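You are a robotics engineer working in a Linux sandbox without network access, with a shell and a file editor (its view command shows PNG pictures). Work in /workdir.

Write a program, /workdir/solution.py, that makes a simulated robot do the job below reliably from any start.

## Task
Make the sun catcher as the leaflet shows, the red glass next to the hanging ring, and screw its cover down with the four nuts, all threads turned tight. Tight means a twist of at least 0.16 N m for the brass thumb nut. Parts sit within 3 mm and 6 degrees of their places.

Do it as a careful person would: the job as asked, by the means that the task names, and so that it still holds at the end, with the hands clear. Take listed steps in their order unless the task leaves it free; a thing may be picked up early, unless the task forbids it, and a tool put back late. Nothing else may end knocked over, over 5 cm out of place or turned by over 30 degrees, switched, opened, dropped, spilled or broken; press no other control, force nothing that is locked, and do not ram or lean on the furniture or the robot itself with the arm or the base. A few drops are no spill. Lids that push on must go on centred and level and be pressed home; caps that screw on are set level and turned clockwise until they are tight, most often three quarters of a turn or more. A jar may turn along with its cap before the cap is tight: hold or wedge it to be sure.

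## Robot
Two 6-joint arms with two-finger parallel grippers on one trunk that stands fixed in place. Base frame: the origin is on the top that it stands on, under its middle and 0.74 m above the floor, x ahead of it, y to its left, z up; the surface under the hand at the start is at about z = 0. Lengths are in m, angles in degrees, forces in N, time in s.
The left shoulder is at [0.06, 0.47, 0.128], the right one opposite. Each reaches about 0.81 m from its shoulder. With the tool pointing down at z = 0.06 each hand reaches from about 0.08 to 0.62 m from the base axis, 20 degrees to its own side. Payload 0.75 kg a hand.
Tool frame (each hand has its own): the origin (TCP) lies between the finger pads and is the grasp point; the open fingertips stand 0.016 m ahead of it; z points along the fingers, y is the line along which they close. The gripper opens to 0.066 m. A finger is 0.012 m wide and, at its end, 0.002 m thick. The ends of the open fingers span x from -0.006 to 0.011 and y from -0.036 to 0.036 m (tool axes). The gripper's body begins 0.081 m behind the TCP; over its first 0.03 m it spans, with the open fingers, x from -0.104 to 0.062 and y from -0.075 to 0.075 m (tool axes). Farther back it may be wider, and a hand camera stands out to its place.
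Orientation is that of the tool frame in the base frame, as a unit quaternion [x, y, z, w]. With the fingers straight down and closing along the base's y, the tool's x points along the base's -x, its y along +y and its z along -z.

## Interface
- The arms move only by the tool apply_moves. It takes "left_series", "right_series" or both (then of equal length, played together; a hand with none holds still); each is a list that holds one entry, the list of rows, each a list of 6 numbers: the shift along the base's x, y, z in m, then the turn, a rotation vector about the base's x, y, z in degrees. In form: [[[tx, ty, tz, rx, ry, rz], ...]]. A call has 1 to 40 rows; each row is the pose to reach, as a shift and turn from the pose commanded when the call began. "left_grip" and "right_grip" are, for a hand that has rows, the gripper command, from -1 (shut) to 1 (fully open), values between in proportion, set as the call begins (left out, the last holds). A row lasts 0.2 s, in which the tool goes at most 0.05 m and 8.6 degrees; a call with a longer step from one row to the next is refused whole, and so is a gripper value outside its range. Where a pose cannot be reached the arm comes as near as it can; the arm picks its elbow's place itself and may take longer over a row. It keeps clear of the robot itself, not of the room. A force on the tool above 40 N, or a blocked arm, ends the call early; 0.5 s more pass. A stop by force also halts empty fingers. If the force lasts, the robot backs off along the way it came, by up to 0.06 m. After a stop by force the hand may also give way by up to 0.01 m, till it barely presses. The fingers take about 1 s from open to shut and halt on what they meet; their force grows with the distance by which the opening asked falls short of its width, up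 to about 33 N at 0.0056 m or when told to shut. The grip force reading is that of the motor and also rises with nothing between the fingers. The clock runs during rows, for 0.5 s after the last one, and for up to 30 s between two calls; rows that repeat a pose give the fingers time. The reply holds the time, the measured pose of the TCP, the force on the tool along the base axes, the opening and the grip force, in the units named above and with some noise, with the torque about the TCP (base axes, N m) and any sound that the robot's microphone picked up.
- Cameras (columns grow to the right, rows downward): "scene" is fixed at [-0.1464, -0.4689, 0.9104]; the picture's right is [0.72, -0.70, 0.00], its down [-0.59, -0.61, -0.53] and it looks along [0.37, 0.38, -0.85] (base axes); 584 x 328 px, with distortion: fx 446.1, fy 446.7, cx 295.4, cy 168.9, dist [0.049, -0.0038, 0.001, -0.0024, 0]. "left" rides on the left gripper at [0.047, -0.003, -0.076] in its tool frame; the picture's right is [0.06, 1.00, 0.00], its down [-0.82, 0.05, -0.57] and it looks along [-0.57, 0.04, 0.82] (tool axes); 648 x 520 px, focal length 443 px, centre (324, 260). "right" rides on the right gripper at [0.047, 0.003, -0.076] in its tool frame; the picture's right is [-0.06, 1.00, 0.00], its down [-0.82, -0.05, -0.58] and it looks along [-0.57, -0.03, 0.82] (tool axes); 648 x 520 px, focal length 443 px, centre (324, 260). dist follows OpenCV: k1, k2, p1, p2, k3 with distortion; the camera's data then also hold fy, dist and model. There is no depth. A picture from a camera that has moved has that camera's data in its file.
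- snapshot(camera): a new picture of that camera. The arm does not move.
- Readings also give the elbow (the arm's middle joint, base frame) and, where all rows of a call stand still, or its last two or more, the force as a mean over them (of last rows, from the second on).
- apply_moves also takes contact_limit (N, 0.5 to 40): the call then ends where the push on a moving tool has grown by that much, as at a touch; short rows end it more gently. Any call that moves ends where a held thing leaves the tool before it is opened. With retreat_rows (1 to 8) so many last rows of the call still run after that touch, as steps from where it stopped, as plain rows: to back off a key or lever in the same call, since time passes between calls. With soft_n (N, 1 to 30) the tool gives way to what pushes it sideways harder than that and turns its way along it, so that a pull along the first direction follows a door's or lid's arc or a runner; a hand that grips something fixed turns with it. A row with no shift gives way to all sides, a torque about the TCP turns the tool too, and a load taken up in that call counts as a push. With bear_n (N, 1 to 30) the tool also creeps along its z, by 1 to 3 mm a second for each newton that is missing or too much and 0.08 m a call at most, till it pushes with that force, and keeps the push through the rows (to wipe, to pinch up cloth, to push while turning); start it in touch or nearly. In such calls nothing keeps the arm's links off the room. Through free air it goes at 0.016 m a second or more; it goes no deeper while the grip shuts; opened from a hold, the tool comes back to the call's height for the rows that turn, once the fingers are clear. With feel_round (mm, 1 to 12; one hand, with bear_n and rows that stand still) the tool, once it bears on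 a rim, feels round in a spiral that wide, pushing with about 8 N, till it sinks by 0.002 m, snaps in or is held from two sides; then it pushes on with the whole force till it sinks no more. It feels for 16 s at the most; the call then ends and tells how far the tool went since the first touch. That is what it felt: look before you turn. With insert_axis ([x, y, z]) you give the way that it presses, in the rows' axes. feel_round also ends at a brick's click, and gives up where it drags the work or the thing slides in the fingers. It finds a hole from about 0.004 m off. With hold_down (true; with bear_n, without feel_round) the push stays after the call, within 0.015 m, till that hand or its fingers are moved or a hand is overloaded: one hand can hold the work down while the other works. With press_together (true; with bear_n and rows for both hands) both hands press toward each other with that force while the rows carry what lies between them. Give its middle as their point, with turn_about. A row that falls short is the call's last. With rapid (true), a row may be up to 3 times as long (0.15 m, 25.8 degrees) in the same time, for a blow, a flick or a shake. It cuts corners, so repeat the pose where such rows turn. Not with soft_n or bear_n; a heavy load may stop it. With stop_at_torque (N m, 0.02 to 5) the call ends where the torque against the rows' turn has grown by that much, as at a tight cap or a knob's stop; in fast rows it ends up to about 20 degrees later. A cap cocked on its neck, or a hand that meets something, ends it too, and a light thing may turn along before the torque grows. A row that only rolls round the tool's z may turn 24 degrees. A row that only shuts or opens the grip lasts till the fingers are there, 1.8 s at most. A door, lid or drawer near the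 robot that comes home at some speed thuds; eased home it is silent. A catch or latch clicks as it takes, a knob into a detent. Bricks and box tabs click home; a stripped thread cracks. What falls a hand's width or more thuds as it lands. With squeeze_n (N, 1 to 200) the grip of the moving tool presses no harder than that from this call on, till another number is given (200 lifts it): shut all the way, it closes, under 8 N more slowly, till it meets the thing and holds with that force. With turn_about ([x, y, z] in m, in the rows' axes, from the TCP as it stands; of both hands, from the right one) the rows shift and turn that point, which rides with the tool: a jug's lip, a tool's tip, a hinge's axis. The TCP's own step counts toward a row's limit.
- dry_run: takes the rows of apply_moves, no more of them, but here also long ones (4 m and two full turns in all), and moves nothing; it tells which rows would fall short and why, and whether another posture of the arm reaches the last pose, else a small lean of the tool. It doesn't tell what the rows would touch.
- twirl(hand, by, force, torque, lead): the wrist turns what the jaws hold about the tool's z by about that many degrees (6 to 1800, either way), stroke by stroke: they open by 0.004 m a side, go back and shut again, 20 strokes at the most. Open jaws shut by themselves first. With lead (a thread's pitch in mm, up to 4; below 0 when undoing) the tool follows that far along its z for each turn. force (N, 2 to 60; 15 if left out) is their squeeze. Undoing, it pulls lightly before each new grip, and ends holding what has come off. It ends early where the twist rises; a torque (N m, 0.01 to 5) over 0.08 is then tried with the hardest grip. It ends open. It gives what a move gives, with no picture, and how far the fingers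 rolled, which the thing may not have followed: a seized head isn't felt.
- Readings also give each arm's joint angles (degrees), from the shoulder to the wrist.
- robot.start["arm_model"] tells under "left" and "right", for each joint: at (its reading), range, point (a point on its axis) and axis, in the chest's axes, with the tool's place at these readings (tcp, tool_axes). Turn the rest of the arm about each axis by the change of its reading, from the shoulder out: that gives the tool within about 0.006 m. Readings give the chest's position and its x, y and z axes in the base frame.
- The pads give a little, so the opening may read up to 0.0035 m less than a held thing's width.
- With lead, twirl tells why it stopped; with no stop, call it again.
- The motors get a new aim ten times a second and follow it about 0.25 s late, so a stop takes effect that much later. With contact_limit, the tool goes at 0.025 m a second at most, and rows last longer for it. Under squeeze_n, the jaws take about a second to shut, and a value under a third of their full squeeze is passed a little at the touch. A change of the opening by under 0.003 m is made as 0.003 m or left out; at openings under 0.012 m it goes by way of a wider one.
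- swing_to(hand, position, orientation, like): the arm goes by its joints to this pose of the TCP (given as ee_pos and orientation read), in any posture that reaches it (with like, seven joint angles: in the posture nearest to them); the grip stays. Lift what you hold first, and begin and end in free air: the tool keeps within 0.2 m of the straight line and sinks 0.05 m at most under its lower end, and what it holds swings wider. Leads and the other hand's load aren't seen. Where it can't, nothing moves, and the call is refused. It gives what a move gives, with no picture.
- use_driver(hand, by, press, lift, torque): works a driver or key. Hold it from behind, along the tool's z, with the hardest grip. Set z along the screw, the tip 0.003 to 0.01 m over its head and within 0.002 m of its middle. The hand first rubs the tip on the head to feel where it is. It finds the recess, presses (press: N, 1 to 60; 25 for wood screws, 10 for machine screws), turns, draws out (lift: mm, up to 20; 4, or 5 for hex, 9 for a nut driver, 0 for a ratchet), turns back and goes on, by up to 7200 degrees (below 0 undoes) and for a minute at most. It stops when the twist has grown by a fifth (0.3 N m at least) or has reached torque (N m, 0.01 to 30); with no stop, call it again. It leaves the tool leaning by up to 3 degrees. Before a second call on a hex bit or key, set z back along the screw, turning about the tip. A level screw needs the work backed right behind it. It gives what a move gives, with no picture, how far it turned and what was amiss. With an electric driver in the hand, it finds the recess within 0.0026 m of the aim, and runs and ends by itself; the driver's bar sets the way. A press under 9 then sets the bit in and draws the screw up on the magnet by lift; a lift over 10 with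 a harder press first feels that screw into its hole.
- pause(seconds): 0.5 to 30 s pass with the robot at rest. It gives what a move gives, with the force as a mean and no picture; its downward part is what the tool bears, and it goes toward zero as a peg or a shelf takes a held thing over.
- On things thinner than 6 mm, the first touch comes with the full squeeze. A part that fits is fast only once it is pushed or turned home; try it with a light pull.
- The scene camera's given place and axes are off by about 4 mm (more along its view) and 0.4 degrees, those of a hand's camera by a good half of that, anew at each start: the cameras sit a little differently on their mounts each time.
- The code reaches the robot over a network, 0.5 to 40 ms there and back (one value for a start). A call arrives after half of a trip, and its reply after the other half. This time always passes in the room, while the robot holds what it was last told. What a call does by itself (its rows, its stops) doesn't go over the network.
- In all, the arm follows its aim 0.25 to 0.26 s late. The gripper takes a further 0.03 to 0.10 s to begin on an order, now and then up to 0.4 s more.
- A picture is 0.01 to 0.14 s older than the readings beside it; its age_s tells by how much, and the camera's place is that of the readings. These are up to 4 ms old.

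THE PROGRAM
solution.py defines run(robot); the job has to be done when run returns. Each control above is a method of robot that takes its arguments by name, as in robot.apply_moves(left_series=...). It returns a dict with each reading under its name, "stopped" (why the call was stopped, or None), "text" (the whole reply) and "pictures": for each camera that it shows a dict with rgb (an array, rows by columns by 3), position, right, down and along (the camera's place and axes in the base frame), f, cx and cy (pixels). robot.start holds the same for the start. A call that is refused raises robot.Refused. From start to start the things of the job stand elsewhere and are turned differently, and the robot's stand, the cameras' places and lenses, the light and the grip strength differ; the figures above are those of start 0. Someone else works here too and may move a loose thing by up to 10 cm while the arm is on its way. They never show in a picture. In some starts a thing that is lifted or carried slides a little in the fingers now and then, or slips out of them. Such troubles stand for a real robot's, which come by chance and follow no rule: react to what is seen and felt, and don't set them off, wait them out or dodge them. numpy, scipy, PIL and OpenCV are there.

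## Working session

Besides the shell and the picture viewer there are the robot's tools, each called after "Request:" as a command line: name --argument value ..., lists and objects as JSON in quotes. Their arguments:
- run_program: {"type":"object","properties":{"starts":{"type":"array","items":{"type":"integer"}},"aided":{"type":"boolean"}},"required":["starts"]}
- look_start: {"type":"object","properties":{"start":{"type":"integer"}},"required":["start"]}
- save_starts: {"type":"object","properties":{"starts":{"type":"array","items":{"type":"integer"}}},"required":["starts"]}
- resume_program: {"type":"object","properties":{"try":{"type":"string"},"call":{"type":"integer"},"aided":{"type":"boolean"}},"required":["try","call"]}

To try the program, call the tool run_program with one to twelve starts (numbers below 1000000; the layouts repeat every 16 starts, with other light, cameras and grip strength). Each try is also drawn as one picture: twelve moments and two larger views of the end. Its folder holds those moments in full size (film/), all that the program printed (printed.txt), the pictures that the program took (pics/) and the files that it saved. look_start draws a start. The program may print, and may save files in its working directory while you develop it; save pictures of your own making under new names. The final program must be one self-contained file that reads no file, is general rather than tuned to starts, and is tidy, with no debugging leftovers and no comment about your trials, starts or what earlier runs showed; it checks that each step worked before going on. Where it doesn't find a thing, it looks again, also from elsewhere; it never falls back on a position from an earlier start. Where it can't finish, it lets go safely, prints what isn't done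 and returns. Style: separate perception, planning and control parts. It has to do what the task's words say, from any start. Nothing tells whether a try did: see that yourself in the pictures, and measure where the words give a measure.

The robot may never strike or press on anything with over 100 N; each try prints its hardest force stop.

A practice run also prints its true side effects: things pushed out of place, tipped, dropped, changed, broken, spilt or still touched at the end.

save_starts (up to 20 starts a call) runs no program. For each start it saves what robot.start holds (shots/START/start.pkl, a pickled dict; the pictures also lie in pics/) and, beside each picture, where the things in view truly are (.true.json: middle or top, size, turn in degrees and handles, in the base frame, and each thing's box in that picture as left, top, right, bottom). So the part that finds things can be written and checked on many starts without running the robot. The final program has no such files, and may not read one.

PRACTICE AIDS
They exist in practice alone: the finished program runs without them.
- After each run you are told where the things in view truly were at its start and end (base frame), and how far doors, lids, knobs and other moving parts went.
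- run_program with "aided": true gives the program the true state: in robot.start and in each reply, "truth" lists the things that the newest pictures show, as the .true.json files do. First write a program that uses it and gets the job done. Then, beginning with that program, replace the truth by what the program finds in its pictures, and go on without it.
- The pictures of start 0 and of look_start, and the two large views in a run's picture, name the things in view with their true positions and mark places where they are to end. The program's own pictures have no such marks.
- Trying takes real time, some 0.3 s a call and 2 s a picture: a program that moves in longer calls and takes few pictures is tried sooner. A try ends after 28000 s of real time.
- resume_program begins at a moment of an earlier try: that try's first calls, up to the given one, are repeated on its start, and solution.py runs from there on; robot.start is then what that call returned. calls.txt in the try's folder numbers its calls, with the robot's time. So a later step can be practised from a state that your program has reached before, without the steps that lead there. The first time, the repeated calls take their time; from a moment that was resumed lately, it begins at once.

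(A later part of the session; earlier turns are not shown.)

```bash
cd /workdir && cat src/35_bench.py src/40_planning.py
```

```text
@dataclass
class Lead:
    """A place where a loose part of some kind was seen."""

    kind: str
    position: np.ndarray
    doubt: float


class Bench:
    """What is known about the things on the table."""

    CELL = 0.01
    GRID = np.stack(np.meshgrid(np.arange(0.0, 0.55, CELL), np.arange(-0.45, 0.451, CELL), 0.0), axis=-1)[:, :, 0]
    TRACKING = np.r_[3 * MM, 3 * MM, 0.4 * MM, 0.12 * DEG, 0.12 * DEG, 1 * DEG]

    def __init__(self):
        self.frame = None
        self.leaflet = None
        self.done = []
        self.leads = []
        self.table_shade = {}
        self.bare = np.full(self.GRID.shape[:2], 0.45)

    # ---- the frame and what is on it

    @property
    def top(self):
        """The plate that shows on top of the work, and its pose in the frame's axes."""
        if COVER_SLOT in self.done:
            return COVER, COVER_SLOT.places[0]
        return frame_with([slot.number for slot in self.done]), np.eye(4)

    def position(self, slot):
        return (self.frame @ slot.places[0])[:3, 3]

    def hull(self, slot):
        corners = apply(self.frame @ slot.places[0], SEATED[slot.kind].corners)
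        return np.r_[corners, corners + THREAD_LENGTH * UP] if slot.kind == "brass" else corners

    def track(self, view, occluders=()):
        """Follow the frame from where it was; False if it is not seen there."""
        plate, offset = self.top
        occluders = list(occluders) + [self.hull(slot) for slot in self.done if slot.kind == "brass"]
        prior = level_pose(np.r_[self.frame[:2, 3], FRAME_TOP], yaw_of(self.frame)) @ offset
        for shifts in (np.zeros((1, 3)), circle(8 * MM, 6)):
            fits = [fit_pose(plate, [view], shifted(self.frame @ offset, shift), self.TRACKING, reaches, occluders, shifted(prior, shift))
                    for shift in shifts for reaches in ((6, 3, 2), (22, 15, 10, 6, 3, 2))]
            fit = max(fits, key=lambda fit: fit.count)
            if fit.support > 0.55 and fit.count > 50 and abs(fit.position[2] - prior[2, 3]) < 5 * MM and tilt_of(fit.place) < 2 * DEG:
                self.frame = fit.place @ inverse(offset)
                return True
        return False

    def seat_of(self, kind, place):
        """The slot in which a part with this pose sits and is to stay, or None."""
        slots = NUT_SLOTS if kind == "brass" else [slot for slot in self.done if slot.kind == kind]
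        near = (slot for slot in slots if np.all(np.abs(self.position(slot) - place[:3, 3]) < [5 * MM, 5 * MM, 11 * MM]))
        return next(near, None) if tilt_of(place) < 45 * DEG else None

    def on_frame(self, position):
        return flat_distance(position, self.frame[:3, 3]) < RING_CIRCLE + RING_RADIUS

    def sits(self, view, slot):
        """Whether the view shows the slot's part in its place; None if it hardly shows that place."""
        if slot.kind == "brass":
            return self.nut_on_stud(view, slot) is not None
        if slot == COVER_SLOT:
            cover = fit_pose(COVER, [view], self.frame @ slot.places[0], FREE, (5, 3, 2))
            return cover.support > 0.7 and abs(cover.position[2] - COVER_TOP) < 2.5 * MM and tilt_of(cover.place) < 2.5 * DEG
        shape, place = SEATED[slot.kind], self.frame @ slot.places[0]
        nearer = [other for other in self.done if other != slot and other.kind != "cover"
                  and flat_distance(self.position(other), view.eye) < flat_distance(place[:3, 3], view.eye)]
        occluders = [self.hull(other) for other in nearer]
        snug = fit_pose(shape, [view], place, np.r_[[0.5 * MM] * 3, 0.3 * DEG, 0.3 * DEG, 1 * DEG], (7, 4, 3, 2), occluders)
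        if snug.in_sight < 0.5:
            return None
        pixels = view.project(apply(snug.place, circle(7.5 * MM, 12, shape.corners[:, 2].max())))[None]
        painted = np.mean(shape.paint.likeness(sample(view.hsv, pixels)) > 0.3)
        away = inverse(place) @ snug.place
        return snug.support > 0.55 and painted > 0.3 and np.linalg.norm(away[:3, 3]) < 2.5 * MM and tilt_of(away) < 5 * DEG

    def nut_on_stud(self, view, slot):
        """The middle of the nut that the view shows on the slot's stud, right way up; or None."""
        guess = shifted(self.frame @ slot.places[0], THREAD_LENGTH / 2 * UP)
        spread = np.r_[2 * MM, 2 * MM, 4 * MM, [1 * DEG] * 3]
        fit = refit(SOLIDS["brass"], [view], guess, spread, around((3, 0, 0, 0, 0, 0), (0, 3, 0, 0, 0, 0), (0, 0, 3, 0, 0, 0)))
        there = fit.support > 0.5 and fit.in_sight > 0.5 and flat_distance(fit.position, guess[:3, 3]) < 5 * MM
        return fit.position if there and not shows_collar(view, fit.place) else None

    # ---- loose parts and bare table

    def explained(self, view):
        """The mask of the studs, the ring and the parts that are in their places."""
        hulls = [self.hull(slot) for slot in self.done if slot.kind != "cover"]
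        hulls.append(apply(self.frame, circle(RING_RADIUS, 8) + heading(0) * RING_CIRCLE))
        for stud in circle(STUD_CIRCLE, 4, phase=EIGHTH):
            hulls.append(apply(self.frame, stud + np.r_[circle(STUD_RADIUS, 4), circle(STUD_RADIUS, 4, STUD_TOP - FRAME_TOP)]))
        mask = np.zeros_like(view.fingers)
        for hull in hulls:
            view.fill(mask, hull, 2)
        return mask

    def on_leaflet(self, position):
        if self.leaflet is None:
            return False
        x, y, _ = apply(inverse(self.leaflet), position)
        return x > -5 * MM and abs(y) < LEAFLET_WIDTH / 2 + 0.5 * x

    def notice(self, view):
        """Note the loose parts and the bare table that an empty hand's view shows."""
        explained = self.explained(view)
        for kind, solid in SOLIDS.items():
            for blob in find_blobs(view, solid):
                column, row = blob.pixel.astype(int)
                if blob.doubt < 1.0 and not explained[row, column] and not self.on_leaflet(blob.position):
                    self.add_lead(Lead(kind, blob.position, blob.doubt))
        for blob in find_blobs(view, COVER, COVER_STORED_TOP):
            if blob.doubt < 1.0 and not self.on_frame(blob.position) and not self.on_leaflet(blob.position):
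                self.add_lead(Lead("cover", blob.position, blob.doubt))
        seen = shades(view, self.GRID.reshape(-1, 3)).reshape(self.GRID.shape)
        off = np.linalg.norm(seen - self.table_shade[view.model], axis=-1)
        self.bare = np.where(np.isnan(off), self.bare, 0.7 * self.bare + 0.3 * (off < 0.055))

    def add_lead(self, lead):
        same = [old for old in self.leads if old.kind == lead.kind and flat_distance(old.position, lead.position) < 0.025]
        if all(lead.doubt < old.doubt + 0.15 for old in same):
            self.forget(lead.kind, lead.position, 0.025)
            self.leads.append(lead)

    def forget(self, kind, position, radius=0.03):
        self.leads = [lead for lead in self.leads if lead.kind != kind or flat_distance(lead.position, position) >= radius]

    def learn_table(self, views):
        """Take the table's colour, as this camera sees it, from round the frame."""
        points = np.r_[self.frame[:2, 3], 0.0] + circle(PLATE_RADIUS + 0.02, 60)
        self.table_shade[views[0].model] = np.nanmedian(np.concatenate([shades(view, points) for view in views]), axis=0)

    def bare_spots(self):
        """Places on the table, and how far round each it looks bare."""
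        radii = cv2.distanceTransform((self.bare > 0.5).astype(np.uint8), cv2.DIST_L2, 5) * self.CELL
        return self.GRID.reshape(-1, 3), radii.ravel()
# ======================================================================
# Planning: where to look from, how to grip and which way to go
# ======================================================================

SAFE_HEIGHT = 50 * MM  # fingers and their load cross the table above this
EASY_REACH = 0.57  # from a shoulder to its wrist, seen from above
WANTED_ROOM, LEAST_ROOM = 25 * MM, 6 * MM

# Stances of a hand that looks at a point: how far behind it, how high, and its pitch.
WIDE = [(0.09, 0.22, 0), (0.18, 0.17, -18), (0.0, 0.21, 18)]
NEAR = [(0.03, 0.15, 0), (0.1, 0.13, -18)]
CLOSE = [(0.015, 0.09, 0), (0.05, 0.085, -22), (-0.015, 0.09, 22), (0.08, 0.075, -40)]
ASIDE = [(0.2, 0.11, -28), (0.22, 0.14, -22)]


def hand_points():
    """Points on the outside of the gripper's body and wrist, in the tool frame."""
    points = [circle(0.04, 8, z) for z in (-0.17, -0.24)]
    for (low, high), half, z in itertools.product([(-0.104, 0.075)], [0.028], (-0.081, -0.12)):
        points += [np.linspace((low, y, z), (high, y, z), 8) for y in (-half, 0.0, half)]
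    for y, z in itertools.product((-0.075, 0.075), (-0.081, -0.11)):
        points.append(np.linspace((-0.04, y, z), (0.04, y, z), 5))
    return np.concatenate(points)


HAND = hand_points()
FINGERS = np.concatenate([finger_corners(0.045, side) for side in (-1, 1)])


@dataclass(frozen=True)
class Grip:
    """A pose of the tool in a part's axes, the width between the fingers, and what speaks against it."""

    tool: np.ndarray
    width: float
    cost: float


@dataclass(frozen=True)
class Part:
    """A kind of part as the hands see it.

    The fingers open by spare more than a grip is wide. The part goes into its slot only from
    a hand that leans by less than lean against it.
    """

    kind: str
    shape: object
    spare: float
    lean: float
    grips: list


@dataclass
class Load:
    """A part in the fingers, its pose in the tool frame, and where it lay."""

    part: Part
    held: np.ndarray
    origin: np.ndarray = None

    def corners(self, tool):
        return apply(tool @ self.held, self.part.shape.corners)

    @property
    def fits(self):
        """Whether the part can go into its slot as it is held; a wedge has to be held by its parallel faces."""
        square = self.part.kind not in WEDGES or abs(self.held[1, 0]) > 0.9
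        return square and -self.held[2, 2] > np.cos(self.part.lean)


def grips_at(point, turns, width, pad=PAD_MIDDLE, pitches=(0, 10, -10, 20, -20, 30, -30), beyond=0.0):
    """Grips with the fingertips this far beyond point, and the place pad along the tool's x on it."""
    return [Grip(hand_pose(point, turn, pitch * DEG) @ pose((-pad, 0, beyond - FINGER_TIP)), width, abs(pitch) / 10)
            for turn, pitch in itertools.product(turns, pitches)]


def corner_grips(tips):
    """Grips on a slanting face of a wedge and on the corner across from it, for where there is little room."""
    outer = SOLIDS["red"].corners[1:3] * [1, 1, 0]
    grips = []
    for sign, (corner, opposite) in ((1, outer), (-1, outer[::-1])):
        across = heading(sign * (EIGHTH / 2 + np.pi / 2))
        width = (opposite - corner) @ across
        grips += grips_at(tips + corner + across * width / 2, sign * EIGHTH / 2 + np.array([0, np.pi]), width)
    return grips


def make_parts():
    """The parts and their grips. The steeply pitched ones are for a part that has fallen over."""
    square, eighths, twelfths = np.array([0.5, -0.5]) * np.pi, np.arange(8) * EIGHTH, np.arange(12) * 30 * DEG
    tips, middle, fallen = (GLASS_HEIGHT / 2 - 8 * MM) * UP, np.zeros(3), (-62, 54, -74, 66)
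    wedge, sun, nut = WEDGE_OUTER - WEDGE_INNER, 2 * SUN_APOTHEM, 2 * NUT_RADIUS
    wedge_grips = grips_at(tips, square, wedge) + corner_grips(tips) + grips_at(middle, square, wedge, pitches=fallen, beyond=-MM)
    sun_grips = grips_at(tips, eighths, sun) + grips_at(middle, eighths, sun, pitches=fallen, beyond=4 * MM)
    nut_grips = (grips_at((NUT_HEIGHT / 2 - 9 * MM) * UP, twelfths, nut, pad=0.0)
                 + grips_at(middle, twelfths, nut, pitches=(-56, 48, -146, 138), beyond=2 * MM))
    hub_grips = [grip for angle in eighths[[0, 3, 4, 7]] + EIGHTH / 2
                 for grip in grips_at(heading(angle) * 27.5 * MM - 9 * MM * UP, square + angle, 18 * MM, pitches=[0])]
    parts = [Part(colour, SOLIDS[colour], 11 * MM, 23 * DEG, wedge_grips) for colour in WEDGES]
    parts += [Part("amber", SOLIDS["amber"], 11 * MM, 23 * DEG, sun_grips), Part("brass", SOLIDS["brass"], 11 * MM, 6 * DEG, nut_grips),
              Part("cover", COVER, 16 * MM, 23 * DEG, hub_grips)]
    return {part.kind: part for part in parts}


PARTS = make_parts()


def crowding(room):
    return max(0.0, 1 - room / WANTED_ROOM) * 6


class Planner:
    """Chooses poses and routes that the arms reach and that keep the hands off everything."""

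    def __init__(self, arms, bench):
        self.arms, self.bench = arms, bench
        self.posts = [((0.0, 0.0), 0.05, 0.08), ((0.0, 0.0), 0.035, 2.0)]
        for arm in arms:
            self.posts += [(arm.kin.shoulder[:2], 0.09, 0.08), (arm.kin.shoulder[:2], 0.06, 0.19)]

    # ---- room and reach

    def distance(self, points):
        """How near the points come to the mast, the arms' bases and the leaflet."""
        gaps = [np.maximum(np.linalg.norm(points[:, :2] - middle, axis=1) - radius, points[:, 2] - top)
                for middle, radius, top in self.posts]
        if self.bench.leaflet is not None:
            x, y, z = apply(inverse(self.bench.leaflet), points).T
            lean = np.arctan2(LEAFLET_DEPTH / 2, LEAFLET_HEIGHT)
            face = (np.abs(x - LEAFLET_DEPTH / 2) - LEAFLET_DEPTH / 2) * np.cos(lean) + z * np.sin(lean)
            gaps.append(np.maximum(face, np.abs(y) - LEAFLET_WIDTH / 2 - 0.01))
        return np.min(gaps, axis=0)

    @property
    def clutter(self):
        """The height of what may still lie about on the table."""
        return 0.015 if COVER_SLOT in self.bench.done else 0.03

    def room(self, tool, load=None):
        body, rest = apply(tool, HAND), [apply(tool, FINGERS)] + ([load.corners(tool)] if load else [])
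        floor = self.clutter
        if self.bench.frame is not None:
            floor = np.where(np.linalg.norm(body[:, :2] - self.bench.frame[:2, 3], axis=1) < RING_CIRCLE, STUD_TOP, floor)
        return min(self.distance(np.concatenate([body] + rest)).min(), (body[:, 2] - floor).min())

    @staticmethod
    def stretch(arm, point):
        return flat_distance(arm.kin.shoulder, point)

    def arm_for(self, position, goal=None, empty=False):
        """The arm that gets at position; of two that do, the one nearer to goal."""
        goal = position if goal is None else goal
        arms = [arm for arm in self.arms if not (empty and arm.load)]
        return min(arms, key=lambda arm: (max(self.stretch(arm, position), EASY_REACH), self.stretch(arm, goal)))

    @staticmethod
    def raised(tool, load=None):
        lowest = min(apply(tool, FINGERS)[:, 2].min(), load.corners(tool)[:, 2].min() if load else np.inf)
        return shifted(tool, max(0.0, SAFE_HEIGHT - lowest) * UP)

    @staticmethod
    def parking(arm):
        side = np.sign(arm.kin.shoulder[1])
        return hand_pose(arm.kin.shoulder * [1, 1, 0] + [0.24, -0.13 * side, 0.08 if arm.load else 0.17], -side * 35 * DEG)

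    # ---- routes

    @staticmethod
    def postures(arm, tools, margin):
        result, q = [], arm.q
        for tool in tools:
            q = arm.model.posture(tool, q, margin)
            if q is None:
                return None
            result.append(q)
        return result

    def route(self, arm, target, margin):
        """Postures that lead up, across and down to target, or None."""
        load = arm.load
        first, last = self.raised(arm.tool, load), self.raised(target, load)
        ends = self.postures(arm, [last, target], margin)
        if ends is None:
            return None
        ends = (self.postures(arm, [first], 0.0) or [arm.q]) + ends
        side, height = np.sign(arm.kin.shoulder[1]), max(first[2, 3], last[2, 3], 0.09)
        ways = [[]]
        for x, y in ((0.27, 0.2), (0.27, 0.1), (0.3, 0.3)):
            hub = arm.model.posture(hand_pose((x, y * side, height), -side * 50 * DEG), arm.q)
            if hub is not None:
                arrive, leave = (np.r_[hub[:5], end[5]] for end in ends[:2])
                ways += [[(arrive + leave) / 2], [arrive, leave]]
        wanted = min(WANTED_ROOM, self.room(first, load), self.room(last, load)) - 4 * MM
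        best, most = None, -np.inf
        for way in ways:
            stops = [ends[0], *way, ends[1]]
            room = min(self.room(arm.model.tool(arm.kin.between(a, b, share)), load)
                       for a, b in itertools.pairwise(stops) for share in np.linspace(0, 1, 14))
            if room > most:
                best, most = stops, room
            if room >= wanted:
                break
        if most < min(wanted, LEAST_ROOM):
            return None
        stops = [arm.q] + best + [ends[2]]
        return [b for a, b in itertools.pairwise(stops) if np.abs(b - a).max() > 0.2 * DEG] or [ends[2]]

    def first_feasible(self, arm, options, margin=1.0):
        """Of (choice, tool poses) options, the first choice that the arm can carry out, and the route to it."""
        trials = 0
        for choice, tools in options:
            onward = self.postures(arm, tools, margin)
            route = self.route(arm, tools[0], margin) if onward else None
            if route:
                if arm.can_follow(route + onward[1:]):
                    return choice, route
                trials += 1
                if trials > 80:
                    break
        raise Trouble(f"the {arm.side} hand finds no way there")

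    # ---- looking

    def viewpoint(self, arm, point, stances, unlike=(), facing=None):
        """The route to a pose that shows point, from another side than the views in unlike."""
        out = np.arctan2(*(point - arm.kin.shoulder)[1::-1])
        facing = out if facing is None else facing
        options = []
        for (rank, (back, height, pitch)), yaw in itertools.product(enumerate(stances), facing + np.arange(18) * 20 * DEG):
            tool = hand_pose(np.r_[point[:2], height] - back * heading(yaw), yaw, pitch * DEG)
            room = self.room(tool, arm.load)
            alike = sum(max(0.0, 1 - abs(wrap(yaw - np.arctan2(*-view.tool[1::-1, 0]))) / (60 * DEG)) for view in unlike)
            if room > LEAST_ROOM + 5 * MM and self.stretch(arm, apply(tool, -0.2 * UP)) > 0.13:
                options.append((abs(wrap(yaw - facing)) + 1.5 * rank + 5 * alike + crowding(room - 0.01), tool))
        options.sort(key=lambda option: option[0])
        return self.first_feasible(arm, ((None, [tool]) for _, tool in options))[1]

    def search_spots(self, near):
        """Points that between them show all of the table within reach, the nearest first."""
        spots = [np.array([x, y, 0.0]) for x in (0.03, 0.22, 0.41) for y in np.arange(-3, 4) * 0.17]
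        spots = [spot for spot in spots if self.distance(spot[None])[0] > 0.02]
        return sorted(spots, key=lambda spot: flat_distance(spot, near))

    # ---- gripping and placing

    def placings(self, arm, load, places, reach=EASY_REACH):
        """(cost, place) for the places to which the arm can easily bring its load, the best first."""
        result = []
        for place in places:
            tool = place @ inverse(load.held)
            wrist = apply(tool, -0.2 * UP)
            room, stretch = self.room(tool, load), self.stretch(arm, wrist)
            if room > LEAST_ROOM and stretch < reach:
                twist = abs(wrap(np.arctan2(*-tool[1::-1, 0]) - np.arctan2(*(wrist - arm.kin.shoulder)[1::-1])))
                if twist < 160 * DEG:
                    result.append((crowding(room) + twist / 3 + 10 * max(0.0, stretch - 0.5), place))
        return sorted(result, key=lambda placing: placing[0])

    def grasp(self, arm, part, lying, places, failed):
        """A grip on the part where it lies, and the route: if possible one that serves to place it, and unlike the failed ones."""
        options = []
        for grip in part.grips:
            tool, load = lying @ grip.tool, Load(part, inverse(grip.tool))
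            before = tool @ pose((0, 0, -16 * MM))
            room = min(self.room(tool), self.room(before))
            if room > LEAST_ROOM:
                placings = self.placings(arm, load, places) if load.fits else []
                alike = sum(np.linalg.norm(difference(grip.tool, other.tool)[3:]) < 25 * DEG for other in failed)
                cost = grip.cost + crowding(room) + abs(difference(tool, arm.tool)[5]) / 5 + 5 * alike
                inward = shifted(tool, 2 * MM * unit((arm.kin.shoulder - tool[:3, 3]) * [1, 1, 0]))
                options.append((cost + (placings[0][0] if placings else 8), grip, [before, tool, inward]))
        options.sort(key=lambda option: option[0])
        return self.first_feasible(arm, (option[1:] for option in options))

    def placing(self, arm, places):
        """The best of the places for the arm's load and the route to above it."""
        options = []
        for _, place in self.placings(arm, arm.load, places, EASY_REACH + 0.012):
            tool = place @ inverse(arm.load.held)
            options.append((place, [self.raised(tool, arm.load), tool]))
        return self.first_feasible(arm, options)

    def resting_attitude(self, load):
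        """The load's pose on the table at the origin, as nearly upright as the hand can lean."""
        places = []
        for pitch in np.radians(np.arange(-42, 35, 2)):
            attitude = pose(turn=(hand_pose(UP, 0.0, pitch) @ load.held)[:3, :3])
            place = shifted(attitude, -apply(attitude, load.part.shape.corners)[:, 2].min() * UP)
            if apply(place @ inverse(load.held), HAND)[:, 2].min() > self.clutter + LEAST_ROOM + MM:
                places.append(place)
        return min(places, key=tilt_of)

    def resting_places(self, arm, goal):
        """Poses on bare table for the arm's load, from which the arm that suits goal can take it."""
        attitude, taker = self.resting_attitude(arm.load), self.arm_for(goal)
        radius = np.linalg.norm(arm.load.part.shape.corners[:, :2], axis=1).max() + 12 * MM
        spots, bare = self.bench.bare_spots()
        others = [(self.bench.frame[:3, 3], PLATE_RADIUS)] + [(lead.position, 0.025) for lead in self.bench.leads]
        for middle, size in others:
            bare = np.minimum(bare, np.linalg.norm(spots[:, :2] - middle[:2], axis=1) - size)
        room = self.distance(spots + 0.1 * UP)
        own, taken = (np.linalg.norm(spots[:, :2] - each.kin.shoulder[:2], axis=1) for each in (arm, taker))
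        cost = (40 * np.maximum(0, radius + 0.015 - bare) + 30 * np.maximum(0, 0.12 - room) + 10 * (taken > EASY_REACH - 0.005)
                + 20 * np.maximum(0, np.maximum(own, taken) - 0.53) + np.linalg.norm(spots - goal, axis=1))
        fit = np.flatnonzero((bare > radius) & (room > 0.07) & (own < EASY_REACH - 0.005) & (own > 0.2))
        for i in fit[np.argsort(cost[fit])][:12]:
            yield [level_pose(spots[i], k * 30 * DEG) @ attitude for k in range(12)]
        yield [arm.load.origin]

    # ---- turning a nut

    @staticmethod
    def astride(middle, tool):
        """The upright pose, facing as tool does, with the fingertips beside a nut whose middle is there."""
        return hand_pose(middle + (FINGER_TIP - 2 * MM) * UP, np.arctan2(*-tool[1::-1, 0]))

    def sweep(self, arm, middle, span):
        """Two wrist angles, up to span apart, between which the hand can turn above a nut, and the route to there."""
        tool = self.astride(middle, arm.tool)
        angles = np.radians(np.arange(-165, 166, 15))
        postures = (arm.model.posture(tool @ pose(turn=turn * UP), arm.q, 0.3) for turn in (0.0, np.pi))
        q = next((q for q in postures if q is not None), None)
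        if q is None:
            raise Trouble(f"the {arm.side} hand does not reach the stud")
        tools = [arm.model.tool(arm.kin.rolled(q, angle)) for angle in angles]
        rooms = np.array([self.room(tool) for tool in tools])
        ends = [(first, last) for first, last in itertools.combinations(range(len(angles)), 2)
                if last - first >= 7 and (last - first) % 3 == 1 and angles[last] - angles[first] < span + DEG
                and rooms[first:last + 1].min() > 2 * LEAST_ROOM]
        ends.sort(key=lambda pair: (pair[0] - pair[1], abs(angles[pair[0]] - arm.wrist)))
        return self.first_feasible(arm, ((angles[[first, last]], [self.raised(tools[first])] + tools[first:last:3] + [tools[last]])
                                         for first, last in ends), 0.3)

    def spare_roll(self, arm):
        """How far the wrist can turn clockwise from where it is, half a turn at most."""
        for turn in np.radians(np.arange(10, 181, 10)):
            q = arm.kin.rolled(arm.q, arm.wrist + turn)
            if not arm.kin.allowed(q) or self.room(arm.model.tool(q)) < WANTED_ROOM:
                break
        return turn - 10 * DEG
```

```bash
cd /workdir && cat src/50_control.py
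```

```text
# ======================================================================
# Control: moving one arm
# ======================================================================


def in_rows(steps):
    return np.c_[steps[:, :3], np.degrees(steps[:, 3:])]


class Slack:
    """Where the soft joints come to rest against their command, learnt while moving.

    A joint rests at command + bias + sag * lever, less a friction against its last
    direction that grows with the lever.
    """

    SAG = np.array([0.0, 2.3, 1.7, 0.0, 0.0, 0.0]) * DEG
    FRICTION = np.array([0.3, 0.05, 0.1, 0.08, 0.08, 0.2]) * DEG
    LOADED_FRICTION = np.array([0.0, 1.2, 1.1, 0.0, 0.0, 0.0]) * DEG
    JITTER = np.array([0.14, 0.25, 0.28, 0.13, 0.23, 0.23]) * DEG

    def __init__(self):
        self.state = np.c_[np.zeros(6), self.SAG, self.FRICTION, self.LOADED_FRICTION]
        self.covariance = np.array([np.diag([0.2, 1.5, 0.1, 0.5]) ** 2 * DEG ** 2] * 6)

    @staticmethod
    def terms(levers, directions):
        return np.c_[np.ones(6), levers, -directions, -directions * np.abs(levers)]

    def expected(self, levers, directions):
        return (self.state * self.terms(levers, directions)).sum(axis=1)

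    def learn(self, levers, directions, rest):
        terms = self.terms(levers, directions)
        surprise = rest - self.expected(levers, directions)
        for j in np.flatnonzero(np.abs(directions) > 0.9):
            self.covariance[j, 0, 0] += (0.2 * self.JITTER[j]) ** 2
            spread = self.covariance[j] @ terms[j]
            gain = spread / (terms[j] @ spread + self.JITTER[j] ** 2)
            self.state[j] += gain * np.clip(surprise[j], -1.5 * DEG, 1.5 * DEG)
            self.covariance[j] -= np.outer(gain, spread)


class Arm:
    """One arm, addressed by the true pose of its tool."""

    MAX_ROWS = 40
    TWIST_STEP = 12 * DEG

    def __init__(self, robot, side):
        self.robot, self.side = robot, side
        self.kin = Kinematics(robot.start, side)
        self.model = Calibration(self.kin, robot.start["pictures"][side], side)
        self.slack = Slack()
        self.q = self.kin.home.copy()
        self.load = None
        self.frictions = []
        self.read(robot.start)
        self.lose_track()

    # ---- readings

    def read(self, reply):
        self.reply = reply
        self.opening = reply[self.side + "_grip_width"]
        self.squeeze = reply[self.side + "_grip_force"]
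        self.force = np.array(reply.get(self.side + "_mean force", reply[self.side + "_wrist_force"]))
        self.torque = np.array(reply[self.side + "_ft_torque"])
        q = np.radians(reply[self.side + "_joint angles"])[self.kin.JOINTS]
        tool = pose(reply[self.side + "_ee_pos"], Rotation.from_quat(reply[self.side + "_orientation"]).as_matrix())
        rough, jacobian = self.kin.jacobian(q)
        weights = 1 / np.array([0.1 * MM] * 3 + [0.06 * DEG] * 3)
        rows = np.vstack([jacobian * weights[:, None], np.eye(6) / (0.06 * DEG)])
        wanted = np.r_[difference(tool, rough) * weights, np.zeros(6)]
        self.q = q + np.linalg.lstsq(rows, wanted, rcond=None)[0]
        return reply

    @property
    def tool(self):
        return self.model.tool(self.q)

    @property
    def wrist(self):
        return self.kin.clockwise * self.q[5]

    @property
    def twist(self):
        """The torque against a clockwise roll, with the wrist's own friction in it."""
        return -self.torque @ self.tool[:3, 2]

    def order(self, control, **arguments):
        try:
            return self.read(control(**arguments))
        except self.robot.Refused as refusal:
            raise Trouble(f"the {self.side} arm refused: {refusal}") from None

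    def look(self):
        picture = self.robot.snapshot(camera=self.side)["pictures"][self.side]
        self.q = self.model.joints_of_picture(picture, self.q)
        return View(picture, self.model, self.q.copy(), self.opening)

    def hulls(self, view):
        """What this hand hides in a view of the other hand's camera."""
        if view.model is self.model:
            return []
        fingers = [finger_corners(self.opening + grow, side) for side in (-1, 1) for grow in (-4 * MM, 4 * MM)]
        return [apply(self.tool, corners) for corners in fingers + [HAND]]

    # ---- free motion

    def lose_track(self):
        """The robot has changed the commanded pose by itself: go on from a guess at it."""
        self.command = self.kin.forward(self.q - self.slack.expected(self.kin.levers(self.q), np.zeros(6)))
        self.synced = False

    def sync(self):
        """Make the commanded pose known again. Only in free air."""
        aim = self.q - self.slack.expected(self.kin.levers(self.q), np.zeros(6))
        tool = self.kin.forward(aim)
        like = np.zeros(7)
        like[self.kin.JOINTS] = np.degrees(aim)
        self.order(self.robot.swing_to, hand=self.side, position=tool[:3, 3].tolist(), like=like.tolist(),
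                   orientation=Rotation.from_matrix(tool[:3, :3]).as_quat().tolist())
        self.command, self.synced = tool, True

    def trace(self, postures, step):
        """Joint rows through the postures, at most step apart and easing out at the end."""
        rows, first = [], self.q
        for last in postures:
            probe = [self.kin.forward(self.kin.between(first, last, s)) for s in np.linspace(0, 1, 5)]
            steps = np.array([difference(b, a) for a, b in itertools.pairwise(probe)])
            length = 4 * max(np.linalg.norm(steps[:, :3], axis=1).max(),
                             np.linalg.norm(steps[:, 3:], axis=1).max() * step / (6.5 * DEG), 1e-6)
            count = int(np.ceil(length / step))
            shares = list(np.arange(1, count + 1) / count)
            if last is postures[-1]:
                shares[-1:-1] = [1 - rest / length for rest in (12 * MM, 5 * MM, 1.5 * MM) if rest < 0.7 * length / count]
            rows += [self.kin.between(first, last, s) for s in shares]
            first = last
        return rows

    def aims(self, rows):
        """Commands that bring the joints to these rows, and the joints' last directions."""
        commands, directions, reached = [], np.zeros(6), self.q.copy()
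        for q in rows:
            travel = q - reached
            moving = np.abs(travel) > 0.06 * DEG
            directions = np.where(moving, np.sign(travel), directions)
            reached = np.where(moving, q, reached)
            commands.append(self.kin.forward(q - self.slack.expected(self.kin.levers(q), directions)))
        return commands, directions

    def send(self, commands, **options):
        """Play commanded poses; the command is unknown afterward if the call ended early."""
        spaced, last = [], self.command
        for command in commands:
            step = difference(command, last)
            count = int(max(np.linalg.norm(step[:3]) / 0.048, np.linalg.norm(step[3:]) / (8.4 * DEG))) + 1
            spaced += [nudged(last, step * (i + 1) / count) for i in range(count)]
            last = command
        while spaced:
            count = min(len(spaced), self.MAX_ROWS)
            while np.abs(np.diff([difference(c, self.command)[3:] for c in spaced[:count]], axis=0)).max(initial=0) > 1:
                count -= 1
            steps = np.array([difference(c, self.command) for c in spaced[:count]])
            if not self.call(in_rows(steps), **options):
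                return False
            self.command, spaced = spaced[count - 1], spaced[count:]
        return True

    def can_follow(self, postures):
        """Ask the robot whether it would get through these postures."""
        rows = self.trace(postures, 0.05)
        steps = np.array([difference(c, self.command) for c in self.aims(rows[::-1][::len(rows) // 30 + 1][::-1])[0]])
        for last, step in itertools.pairwise(steps[:, 3:]):
            if np.linalg.norm(step - last) > np.pi:
                step -= 2 * np.pi * unit(step)
        try:
            reply = self.robot.dry_run(**{self.side + "_series": [in_rows(steps).tolist()]})
        except self.robot.Refused:
            return False
        return "fall short" not in reply["text"]

    def call(self, rows, opening=None, **options):
        """Play rows; False if the call ended early."""
        options[self.side + "_series"] = [np.asarray(rows, float).tolist()]
        if opening is not None:
            options[self.side + "_grip"] = float(np.clip(2 * opening / FULL_OPENING - 1, -1, 1))
        self.order(self.robot.apply_moves, **options)
        if self.reply["stopped"] or "out of reach" in self.reply["text"]:
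            self.lose_track()
            return False
        return True

    def follow(self, postures, step=0.03, free=True, **options):
        """Move through joint postures. free says that nothing is touched on the way."""
        if free and not self.synced:
            self.sync()
        rows = self.trace(postures, step)
        commands, directions = self.aims(rows)
        if not self.send(commands, **options):
            raise Trouble(f"the {self.side} arm was stopped: {self.reply['stopped'] or 'out of reach'}")
        if free:
            commanded = self.kin.solve(self.command, self.q)
            self.slack.learn(self.kin.levers(self.q), directions, self.q - commanded)

    def move(self, *targets, **options):
        """Move the tool through true poses."""
        postures, q = [], self.q
        for target in targets:
            q = self.model.posture(target, q, 0.05)
            if q is None:
                raise Trouble(f"the {self.side} arm cannot reach {np.round(target[:3, 3], 3)}")
            postures.append(q)
        self.follow(postures, **options)

    def settle(self, target, tolerance, tries=4, **options):
        """Move to target until each tool axis is within its tolerance."""
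        for _ in range(tries):
            self.move(target, **options)
            if np.all(np.abs(apply(inverse(target), self.tool[:3, 3])) < tolerance):
                return True
        return False

    # ---- in touch with things

    def grip(self, opening, **options):
        self.call(np.zeros((2, 6)), opening=opening, **options)

    @property
    def holds(self):
        return self.load is not None and self.opening > 5 * MM

    def press(self, rows=3, **options):
        """Bear down where the tool is."""
        self.call(np.zeros((rows, 6)), **options)
        self.lose_track()

    def sink(self, depth):
        """Straight down from where the tool is, slowly."""
        if depth > 1 * MM:
            self.move(shifted(self.tool, -depth * UP), step=0.004, free=False)

    def roll(self, by, pace, sink=0.0, **options):
        """Turn the wrist alone, clockwise from above if by is above 0; True if a torque ends that early."""
        whole = np.r_[-sink * UP, self.command[:3, 2] * by]
        if self.call(in_rows(np.linspace(0, 1, int(abs(by) / pace) + 2)[1:, None] * whole), **options):
            self.command = nudged(self.command, whole)
        return "torque" in (self.reply["stopped"] or "")

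    def wind(self, wrist):
        """Bring the wrist to this angle. Only in free air."""
        if not self.synced:
            self.sync()
        if abs(wrist - self.wrist) > 5 * DEG:
            self.roll(wrist - self.wrist, 20 * DEG)

    def feel_friction(self):
        """Roll on a little in free air, to learn the wrist's own friction."""
        for _ in range(2):
            self.roll(self.TWIST_STEP, self.TWIST_STEP / 2.9)
            self.frictions.append(self.twist)

    def twists(self, last):
        """Roll on in short steps up to this wrist angle; after each, the twist beyond the wrist's own friction."""
        while self.wrist + self.TWIST_STEP < last:
            self.roll(self.TWIST_STEP, self.TWIST_STEP / 2.9)
            yield self.twist - np.mean(self.frictions)

    def rise(self, height):
        """Straight up, slowly at first."""
        marks = [mark for mark in (4 * MM, 12 * MM, 24 * MM, 40 * MM) if mark < height - 2 * MM]
        self.call([[0, 0, z, 0, 0, 0] for z in marks + [height]])
        self.lose_track()

    def let_go(self, spare=8 * MM, height=55 * MM):
        self.load = None
        self.grip(self.opening + spare)
        self.rise(height)
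```

```bash
cd /workdir && sed -n 1,330p src/60_job.py
```

```text
# ======================================================================
# Control: the job, step by step
# ======================================================================

IN_HAND = np.r_[2 * MM, 3 * MM, 3 * MM, 5 * DEG, 4 * DEG, 3 * DEG]
TURN = 2 * np.pi
SNUG, TIGHT, AMPLY_TIGHT = 0.07, 0.16, 0.3  # twists in N m
LOOSE_GAP = 0.3 * MM  # between a nut and the cover, till all four are on
NUT_SPARE = 20 * MM
STILL = np.r_[[2 * MM] * 3, [2 * DEG] * 3]

# The views that calibrate an arm: its turn from straight out, then the stance.
CALIBRATING = [(0, (0.12, 0.22, 0)), (0, (0.2, 0.1, -25)), (-70, (0.01, 0.1, 0)), (0, (0.0, 0.09, 0)),
               (0, (0.03, 0.15, 10)), (70, (0.01, 0.1, 0)), (130, (0.02, 0.12, 10))]


def shows_tight(twists):
    """Whether a run of twists has made a nut tight. Once the pads slip over its corners, the twist rises and falls."""
    over = np.flatnonzero(np.greater(twists, TIGHT))
    return len(over) > 1 and (max(twists) > AMPLY_TIGHT or len(twists) - over[0] > 5)


class Job:
    TRIES = 7

    def __init__(self, robot):
        self.robot = robot
        self.arms = [Arm(robot, "right"), Arm(robot, "left")]
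        self.bench = Bench()
        self.planner = Planner(self.arms, self.bench)
        self.ready = False
        self.last_seen = None
        self.failed_grips = []
        self.gaps = {}
        self.tight = {}  # for each tight nut, how far it turned before it felt so

    # ---- getting about and looking

    def park(self, arm):
        target = self.planner.parking(arm)
        if np.linalg.norm(arm.tool[:3, 3] - target[:3, 3]) > 0.04:
            arm.follow(self.planner.first_feasible(arm, [(None, [target])])[1])

    def give_way_to(self, arm):
        for other in self.arms:
            if other is not arm:
                self.park(other)

    def look(self, arm):
        view = arm.look()
        if self.ready and arm.load is None:
            self.bench.notice(view)
        return view

    def look_at(self, arm, point, stances, unlike=(), facing=None):
        self.give_way_to(arm)
        arm.follow(self.planner.viewpoint(arm, point, stances, unlike, facing), opening=FULL_OPENING)
        return self.look(arm)

    def search(self, near):
        """Views of the table, from near outward, each with its arm and the point looked at."""
        for spot in [np.r_[near[:2], 0.0]] + self.planner.search_spots(near):
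            arm = self.planner.arm_for(spot, empty=True)
            try:
                yield arm, spot, self.look_at(arm, spot, WIDE)
            except Trouble:
                continue

    def find_frame(self, near):
        """Find the frame anew, and tell from its ring how it is turned."""
        plate, offset = self.bench.top
        for arm, spot, view in self.search(near):
            fit = find_plate(plate, view, spot, FRAME_TOP + offset[2, 3], 0.14)
            views, evidence = [], np.zeros(8)
            while fit and fit.support > 0.7 and len(views) < 4:
                place = in_eighths(fit.place, views[-1][1]) if views else fit.place
                views.append((view, place))
                evidence += ring_evidence(view, place @ inverse(offset))
                if len(views) > 1 and np.diff(np.sort(evidence))[-1] > 0.35:
                    self.bench.frame = place @ inverse(offset) @ level_pose((0, 0, 0), evidence.argmax() * EIGHTH)
                    return
                try:
                    view = self.look_at(arm, place[:3, 3], NEAR + WIDE, [seen for seen, _ in views[1:]])
                except Trouble:
                    break
                fit = find_plate(plate, view, place[:3, 3], FRAME_TOP + offset[2, 3], 0.06)
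        raise Trouble("the frame is nowhere to be seen")

    # ---- getting ready

    def calibrate(self, arm):
        """Fit the arm's calibration to views of the frame; return the frame and the views."""
        middle = self.bench.frame[:3, 3]
        out = np.arctan2(*(middle - arm.kin.shoulder)[1::-1])
        views, sightings = [], []
        for turn, stance in CALIBRATING:
            try:
                view = self.look_at(arm, middle, [stance], facing=out + turn * DEG * np.sign(arm.kin.shoulder[1]))
            except Trouble:
                continue
            fit = find_plate(FRAME, view, middle, FRAME_TOP, 0.06)
            if fit and fit.support > 0.75:
                views.append(view)
                sightings.append((view.q, view.to_camera @ in_eighths(fit.place, self.bench.frame)))
        if len(views) < 4:
            raise Trouble(f"the {arm.side} camera saw the frame too seldom")
        frame = arm.model.fit(sightings)
        if frame is None:
            raise Trouble(f"the {arm.side} camera's views of the frame disagree")
        return frame, views

    def get_ready(self):
        """Find the frame, calibrate both arms on it, and look the table over."""
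        for arm in self.arms:
            self.park(arm)
        self.find_frame(np.array([0.3, 0.0, 0.0]) if self.bench.frame is None else self.bench.frame[:3, 3])
        frames, views = zip(*(self.calibrate(arm) for arm in self.arms))
        frame = link([arm.model for arm in self.arms], frames)
        if frame is None:
            raise Trouble("the two cameras disagree on where the frame is")
        everything = sum(views, [])
        for view in everything:
            view.update()
        evidence = sum(ring_evidence(view, frame) for view in everything)
        self.bench.frame = frame @ level_pose((0, 0, 0), evidence.argmax() * EIGHTH)
        self.bench.leaflet = locate_leaflet(everything)
        for arm, own in zip(self.arms[::-1], views[::-1]):
            self.bench.learn_table(own)
            for x, y in ((0.4, 0.24), (0.24, 0.26), (0.08, 0.25), (0.14, 0.06)):
                try:
                    everything.append(self.look_at(arm, np.array([x, y * np.sign(arm.kin.shoulder[1]), 0.0]), WIDE))
                except Trouble:
                    continue
        self.bench.leaflet = locate_leaflet(everything)
        for view in everything:
            self.bench.notice(view)
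        self.ready = True
        return True

    # ---- finding and taking a part

    def examine(self, arm, kind, position):
        """The pose of the part that seems to lie at position, from close by; or None."""
        solid, views = SOLIDS[kind], []
        for _ in range(3):
            views.append(self.look_at(arm, position, CLOSE, views))
            blob = nearest_blob(views[-1], solid, position, 0.04)
            if blob is None and len(views) == 1:
                continue
            position = position if blob is None else blob.position
            if len(views) > 1:
                fit = find_solid(solid, views, position, 0.03)
                if fit is None or fit.support < 0.45:
                    return None
                if fit.support > (0.84 if len(views) == 2 else 0.7) - 0.08 * (kind == "brass"):
                    break
        else:
            return None
        if kind != "brass":
            return fit.place
        if fit.position[2] > COVER_TOP and not any(self.bench.track(view) for view in views):
            self.find_frame(fit.position)
        return attitude_of_nut(views, fit.place)

    def examine_cover(self, arm, position):
        """The pose of the cover, with its holes on the odd spokes and its x axis between the rails; or None."""
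        views, places = [], []
        for stances in (WIDE, NEAR, NEAR, NEAR):
            views.append(self.look_at(arm, position, stances, views[1:]))
            fit = find_plate(COVER, views[-1], position, COVER_STORED_TOP, 0.08)
            if fit is None or fit.support < 0.7:
                return None
            places.append(in_eighths(fit.place, places[0]) if places else fit.place)
            position = fit.position
            holes = sum(map(hole_evidence, views, places))
            if len(views) > 1 and abs(holes) > 1.0:
                places = [place @ level_pose((0, 0, 0), EIGHTH * (holes < 0)) for place in places]
                return places[-1] @ level_pose((0, 0, 0), 2 * EIGHTH * (sum(map(rail_evidence, views, places)) < 0))
        return None

    def best_lead(self, kind, near, tried):
        """The most promising lead. The frame's wood passes for brass or glass, so leads on it come last unless a part was lost."""
        leads = [lead for lead in self.bench.leads if lead.kind == kind
                 and all(flat_distance(lead.position, old) > 0.025 for old in tried)
                 and min(self.planner.stretch(arm, lead.position) for arm in self.arms) < 0.62]
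        return min(leads, default=None, key=lambda lead: flat_distance(lead.position, near) + 0.6 * lead.doubt
                   + (self.last_seen is None and self.bench.on_frame(lead.position)))

    def seek(self, slot):
        """Find a loose part for the slot; return the arm that should take it and its pose."""
        goal, tried = self.bench.position(slot), []
        near = goal if self.last_seen is None else self.last_seen
        searching = None
        while True:
            lead = self.best_lead(slot.kind, near, tried)
            if lead is None:
                searching = searching or self.search(tried[0] if tried else near)
                if next(searching, None) is None:
                    raise Trouble("no such part is to be seen")
                continue
            tried.append(lead.position)
            arm = self.planner.arm_for(lead.position, goal)
            try:
                place = self.examine_cover(arm, lead.position) if slot == COVER_SLOT else self.examine(arm, slot.kind, lead.position)
            except Trouble:
                place = None
            self.bench.forget(slot.kind, lead.position)
            if place is None:
                continue
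            seat = self.bench.seat_of(slot.kind, place)
            if seat is None:
                self.bench.add_lead(Lead(slot.kind, place[:3, 3], 0.0))
                return arm, place
            if seat not in self.bench.done:
                self.bench.done.append(seat)
                self.gaps.setdefault(seat, THREAD_LENGTH)
                raise Trouble(f"{seat} is there already")

    def take(self, arm, slot, lying):
        """Grip the part, lift it, and see how it sits in the fingers."""
        part, places = PARTS[slot.kind], [self.bench.frame @ place for place in slot.places]
        self.last_seen = lying[:3, 3]
        arm.grip(part.grips[0].width + part.spare)
        grip, route = self.planner.grasp(arm, part, lying, places, self.failed_grips)
        arm.follow(route, opening=grip.width + part.spare)
        fit = refit(part.shape, [arm.look()], lying, STILL, around((3, 0, 0, 0, 0, 0), (0, 3, 0, 0, 0, 0)))
        if fit.support < 0.55:
            raise Trouble("the part is no longer where it was")
        self.failed_grips.append(grip)
        self.close_on(arm, fit.place @ grip.tool, grip.width, part.spare)
        self.failed_grips.pop()
        arm.load = Load(part, inverse(arm.tool) @ fit.place, fit.place)
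        self.bench.forget(slot.kind, fit.position)
        arm.move(self.planner.raised(shifted(arm.tool, 0.02 * UP), arm.load), step=0.015, free=False)
        if slot != COVER_SLOT:
            self.check_load(arm, arm.look())

    @staticmethod
    def close_on(arm, target, width, spare):
        """Bring the open fingers to target and shut them on something of this width."""
        arm.settle(target @ pose((0, 0, -12 * MM)), np.array([1.5, 2.0, 2.5]) * MM, step=0.01)
        arm.settle(target, np.array([1.2, 2.0, 1.3]) * MM, tries=2, step=0.006, free=False)
        short = -apply(inverse(target), arm.tool[:3, 3])[2]
        if short > 4.5 * MM:
            raise Trouble("the fingers do not get down beside the part")
        if short > 1.5 * MM:
            arm.move(target @ pose((0, 0, -short - 0.5 * MM)), free=False)
        arm.grip(0.0)
        if abs(arm.opening - width) > 6 * MM:
            arm.grip(width + spare)
            raise Trouble("the fingers did not close on the part's faces")

    def check_load(self, arm, view):
        """See how the load sits in the fingers now."""
        load = arm.load
        if not arm.holds:
            raise Trouble("the part has left the fingers")
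        turns = [(0, 0, 0, 0, 0, 3)] if load.part.kind == "cover" else [(0, 0, 0, 9, 0, 0), (0, 0, 0, 0, 7, 0)]
        starts = around((3, 0, 0, 0, 0, 0), (0, 3, 0, 0, 0, 0), (0, 0, 3, 0, 0, 0), *turns)
        fit = refit(load.part.shape, [view], arm.tool @ load.held, IN_HAND, starts, arm.hulls(view))
        if fit.support < 0.55:
            raise Trouble("the part is not seen in the fingers as it should be")
        load.held = inverse(arm.tool) @ fit.place

    def set_down(self, arm, goal):
        """Put the load on bare table, as nearly upright as may be, where the arm that suits goal can take it."""
        load = arm.load
        self.give_way_to(arm)
        for places in self.planner.resting_places(arm, goal):
            try:
                place, route = self.planner.placing(arm, places)
            except Trouble:
                continue
            arm.follow(route)
            arm.move(shifted(place, 6 * MM * UP) @ inverse(load.held), step=0.015, free=False)
            arm.press(rows=6, bear_n=2, insert_axis=[0, 0, -1])
            arm.let_go(load.part.spare)
            self.last_seen = place[:3, 3]
            self.bench.add_lead(Lead(load.part.kind, place[:3, 3], 0.0))
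            return
        raise Trouble("there is no bare place to put the part down")

    # ---- bringing a part to its slot

    def observe(self, arm, watcher):
        """See through the watcher's camera where the load and the frame are; False if the frame is not there."""
        view = watcher.look()
        self.check_load(arm, view)
        return self.bench.track(view, [arm.load.corners(arm.tool)] + arm.hulls(view))

    def offset(self, arm, place):
        """The step from a place on the frame to the load."""
        return difference(arm.tool @ arm.load.held, self.bench.frame @ place)

    def hover(self, arm, place, height, **options):
        arm.move(shifted(self.bench.frame @ place, height * UP) @ inverse(arm.load.held), **options)

    def bring(self, arm, slot, watcher):
        """Carry the load to above its slot; return its place in the frame's axes, or None if it cannot go in from this hold."""
        for _ in range(3):
            if not arm.load.fits:
                return None
            if watcher is arm:
                self.give_way_to(arm)
            elif not self.bench.track(watcher.look()):
                self.watch_frame(watcher)
            try:
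                place, route = self.planner.placing(arm, [self.bench.frame @ place for place in slot.places])
            except Trouble:
                return None
            place = inverse(self.bench.frame) @ place
            arm.follow(route)
            if self.observe(arm, watcher):
                return place
            self.find_frame(self.bench.frame[:3, 3])
        raise Trouble("the frame does not stay in sight")

    def line_up(self, arm, watcher, place, height):
        """Hold the load this high above its place, as exactly as the arm allows."""
        size = np.linalg.norm(arm.load.part.shape.corners[:, :2], axis=1).max()
        for tolerance in np.array([0.8, 0.9, 1.0, 1.2, 1.4, 1.6]) * MM:
            self.hover(arm, place, height, step=0.012)
            if not self.observe(arm, watcher):
                raise Trouble("the frame is no longer where it was")
            off = self.offset(arm, place)
            if np.hypot(np.linalg.norm(off[:2]), off[5] * size) < tolerance and off[2] < height + 4 * MM:
                return

    def enter(self, arm, watcher, place, rim):
        """Lower the load past the rim or the studs' tops, which it meets this high above its place."""
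```

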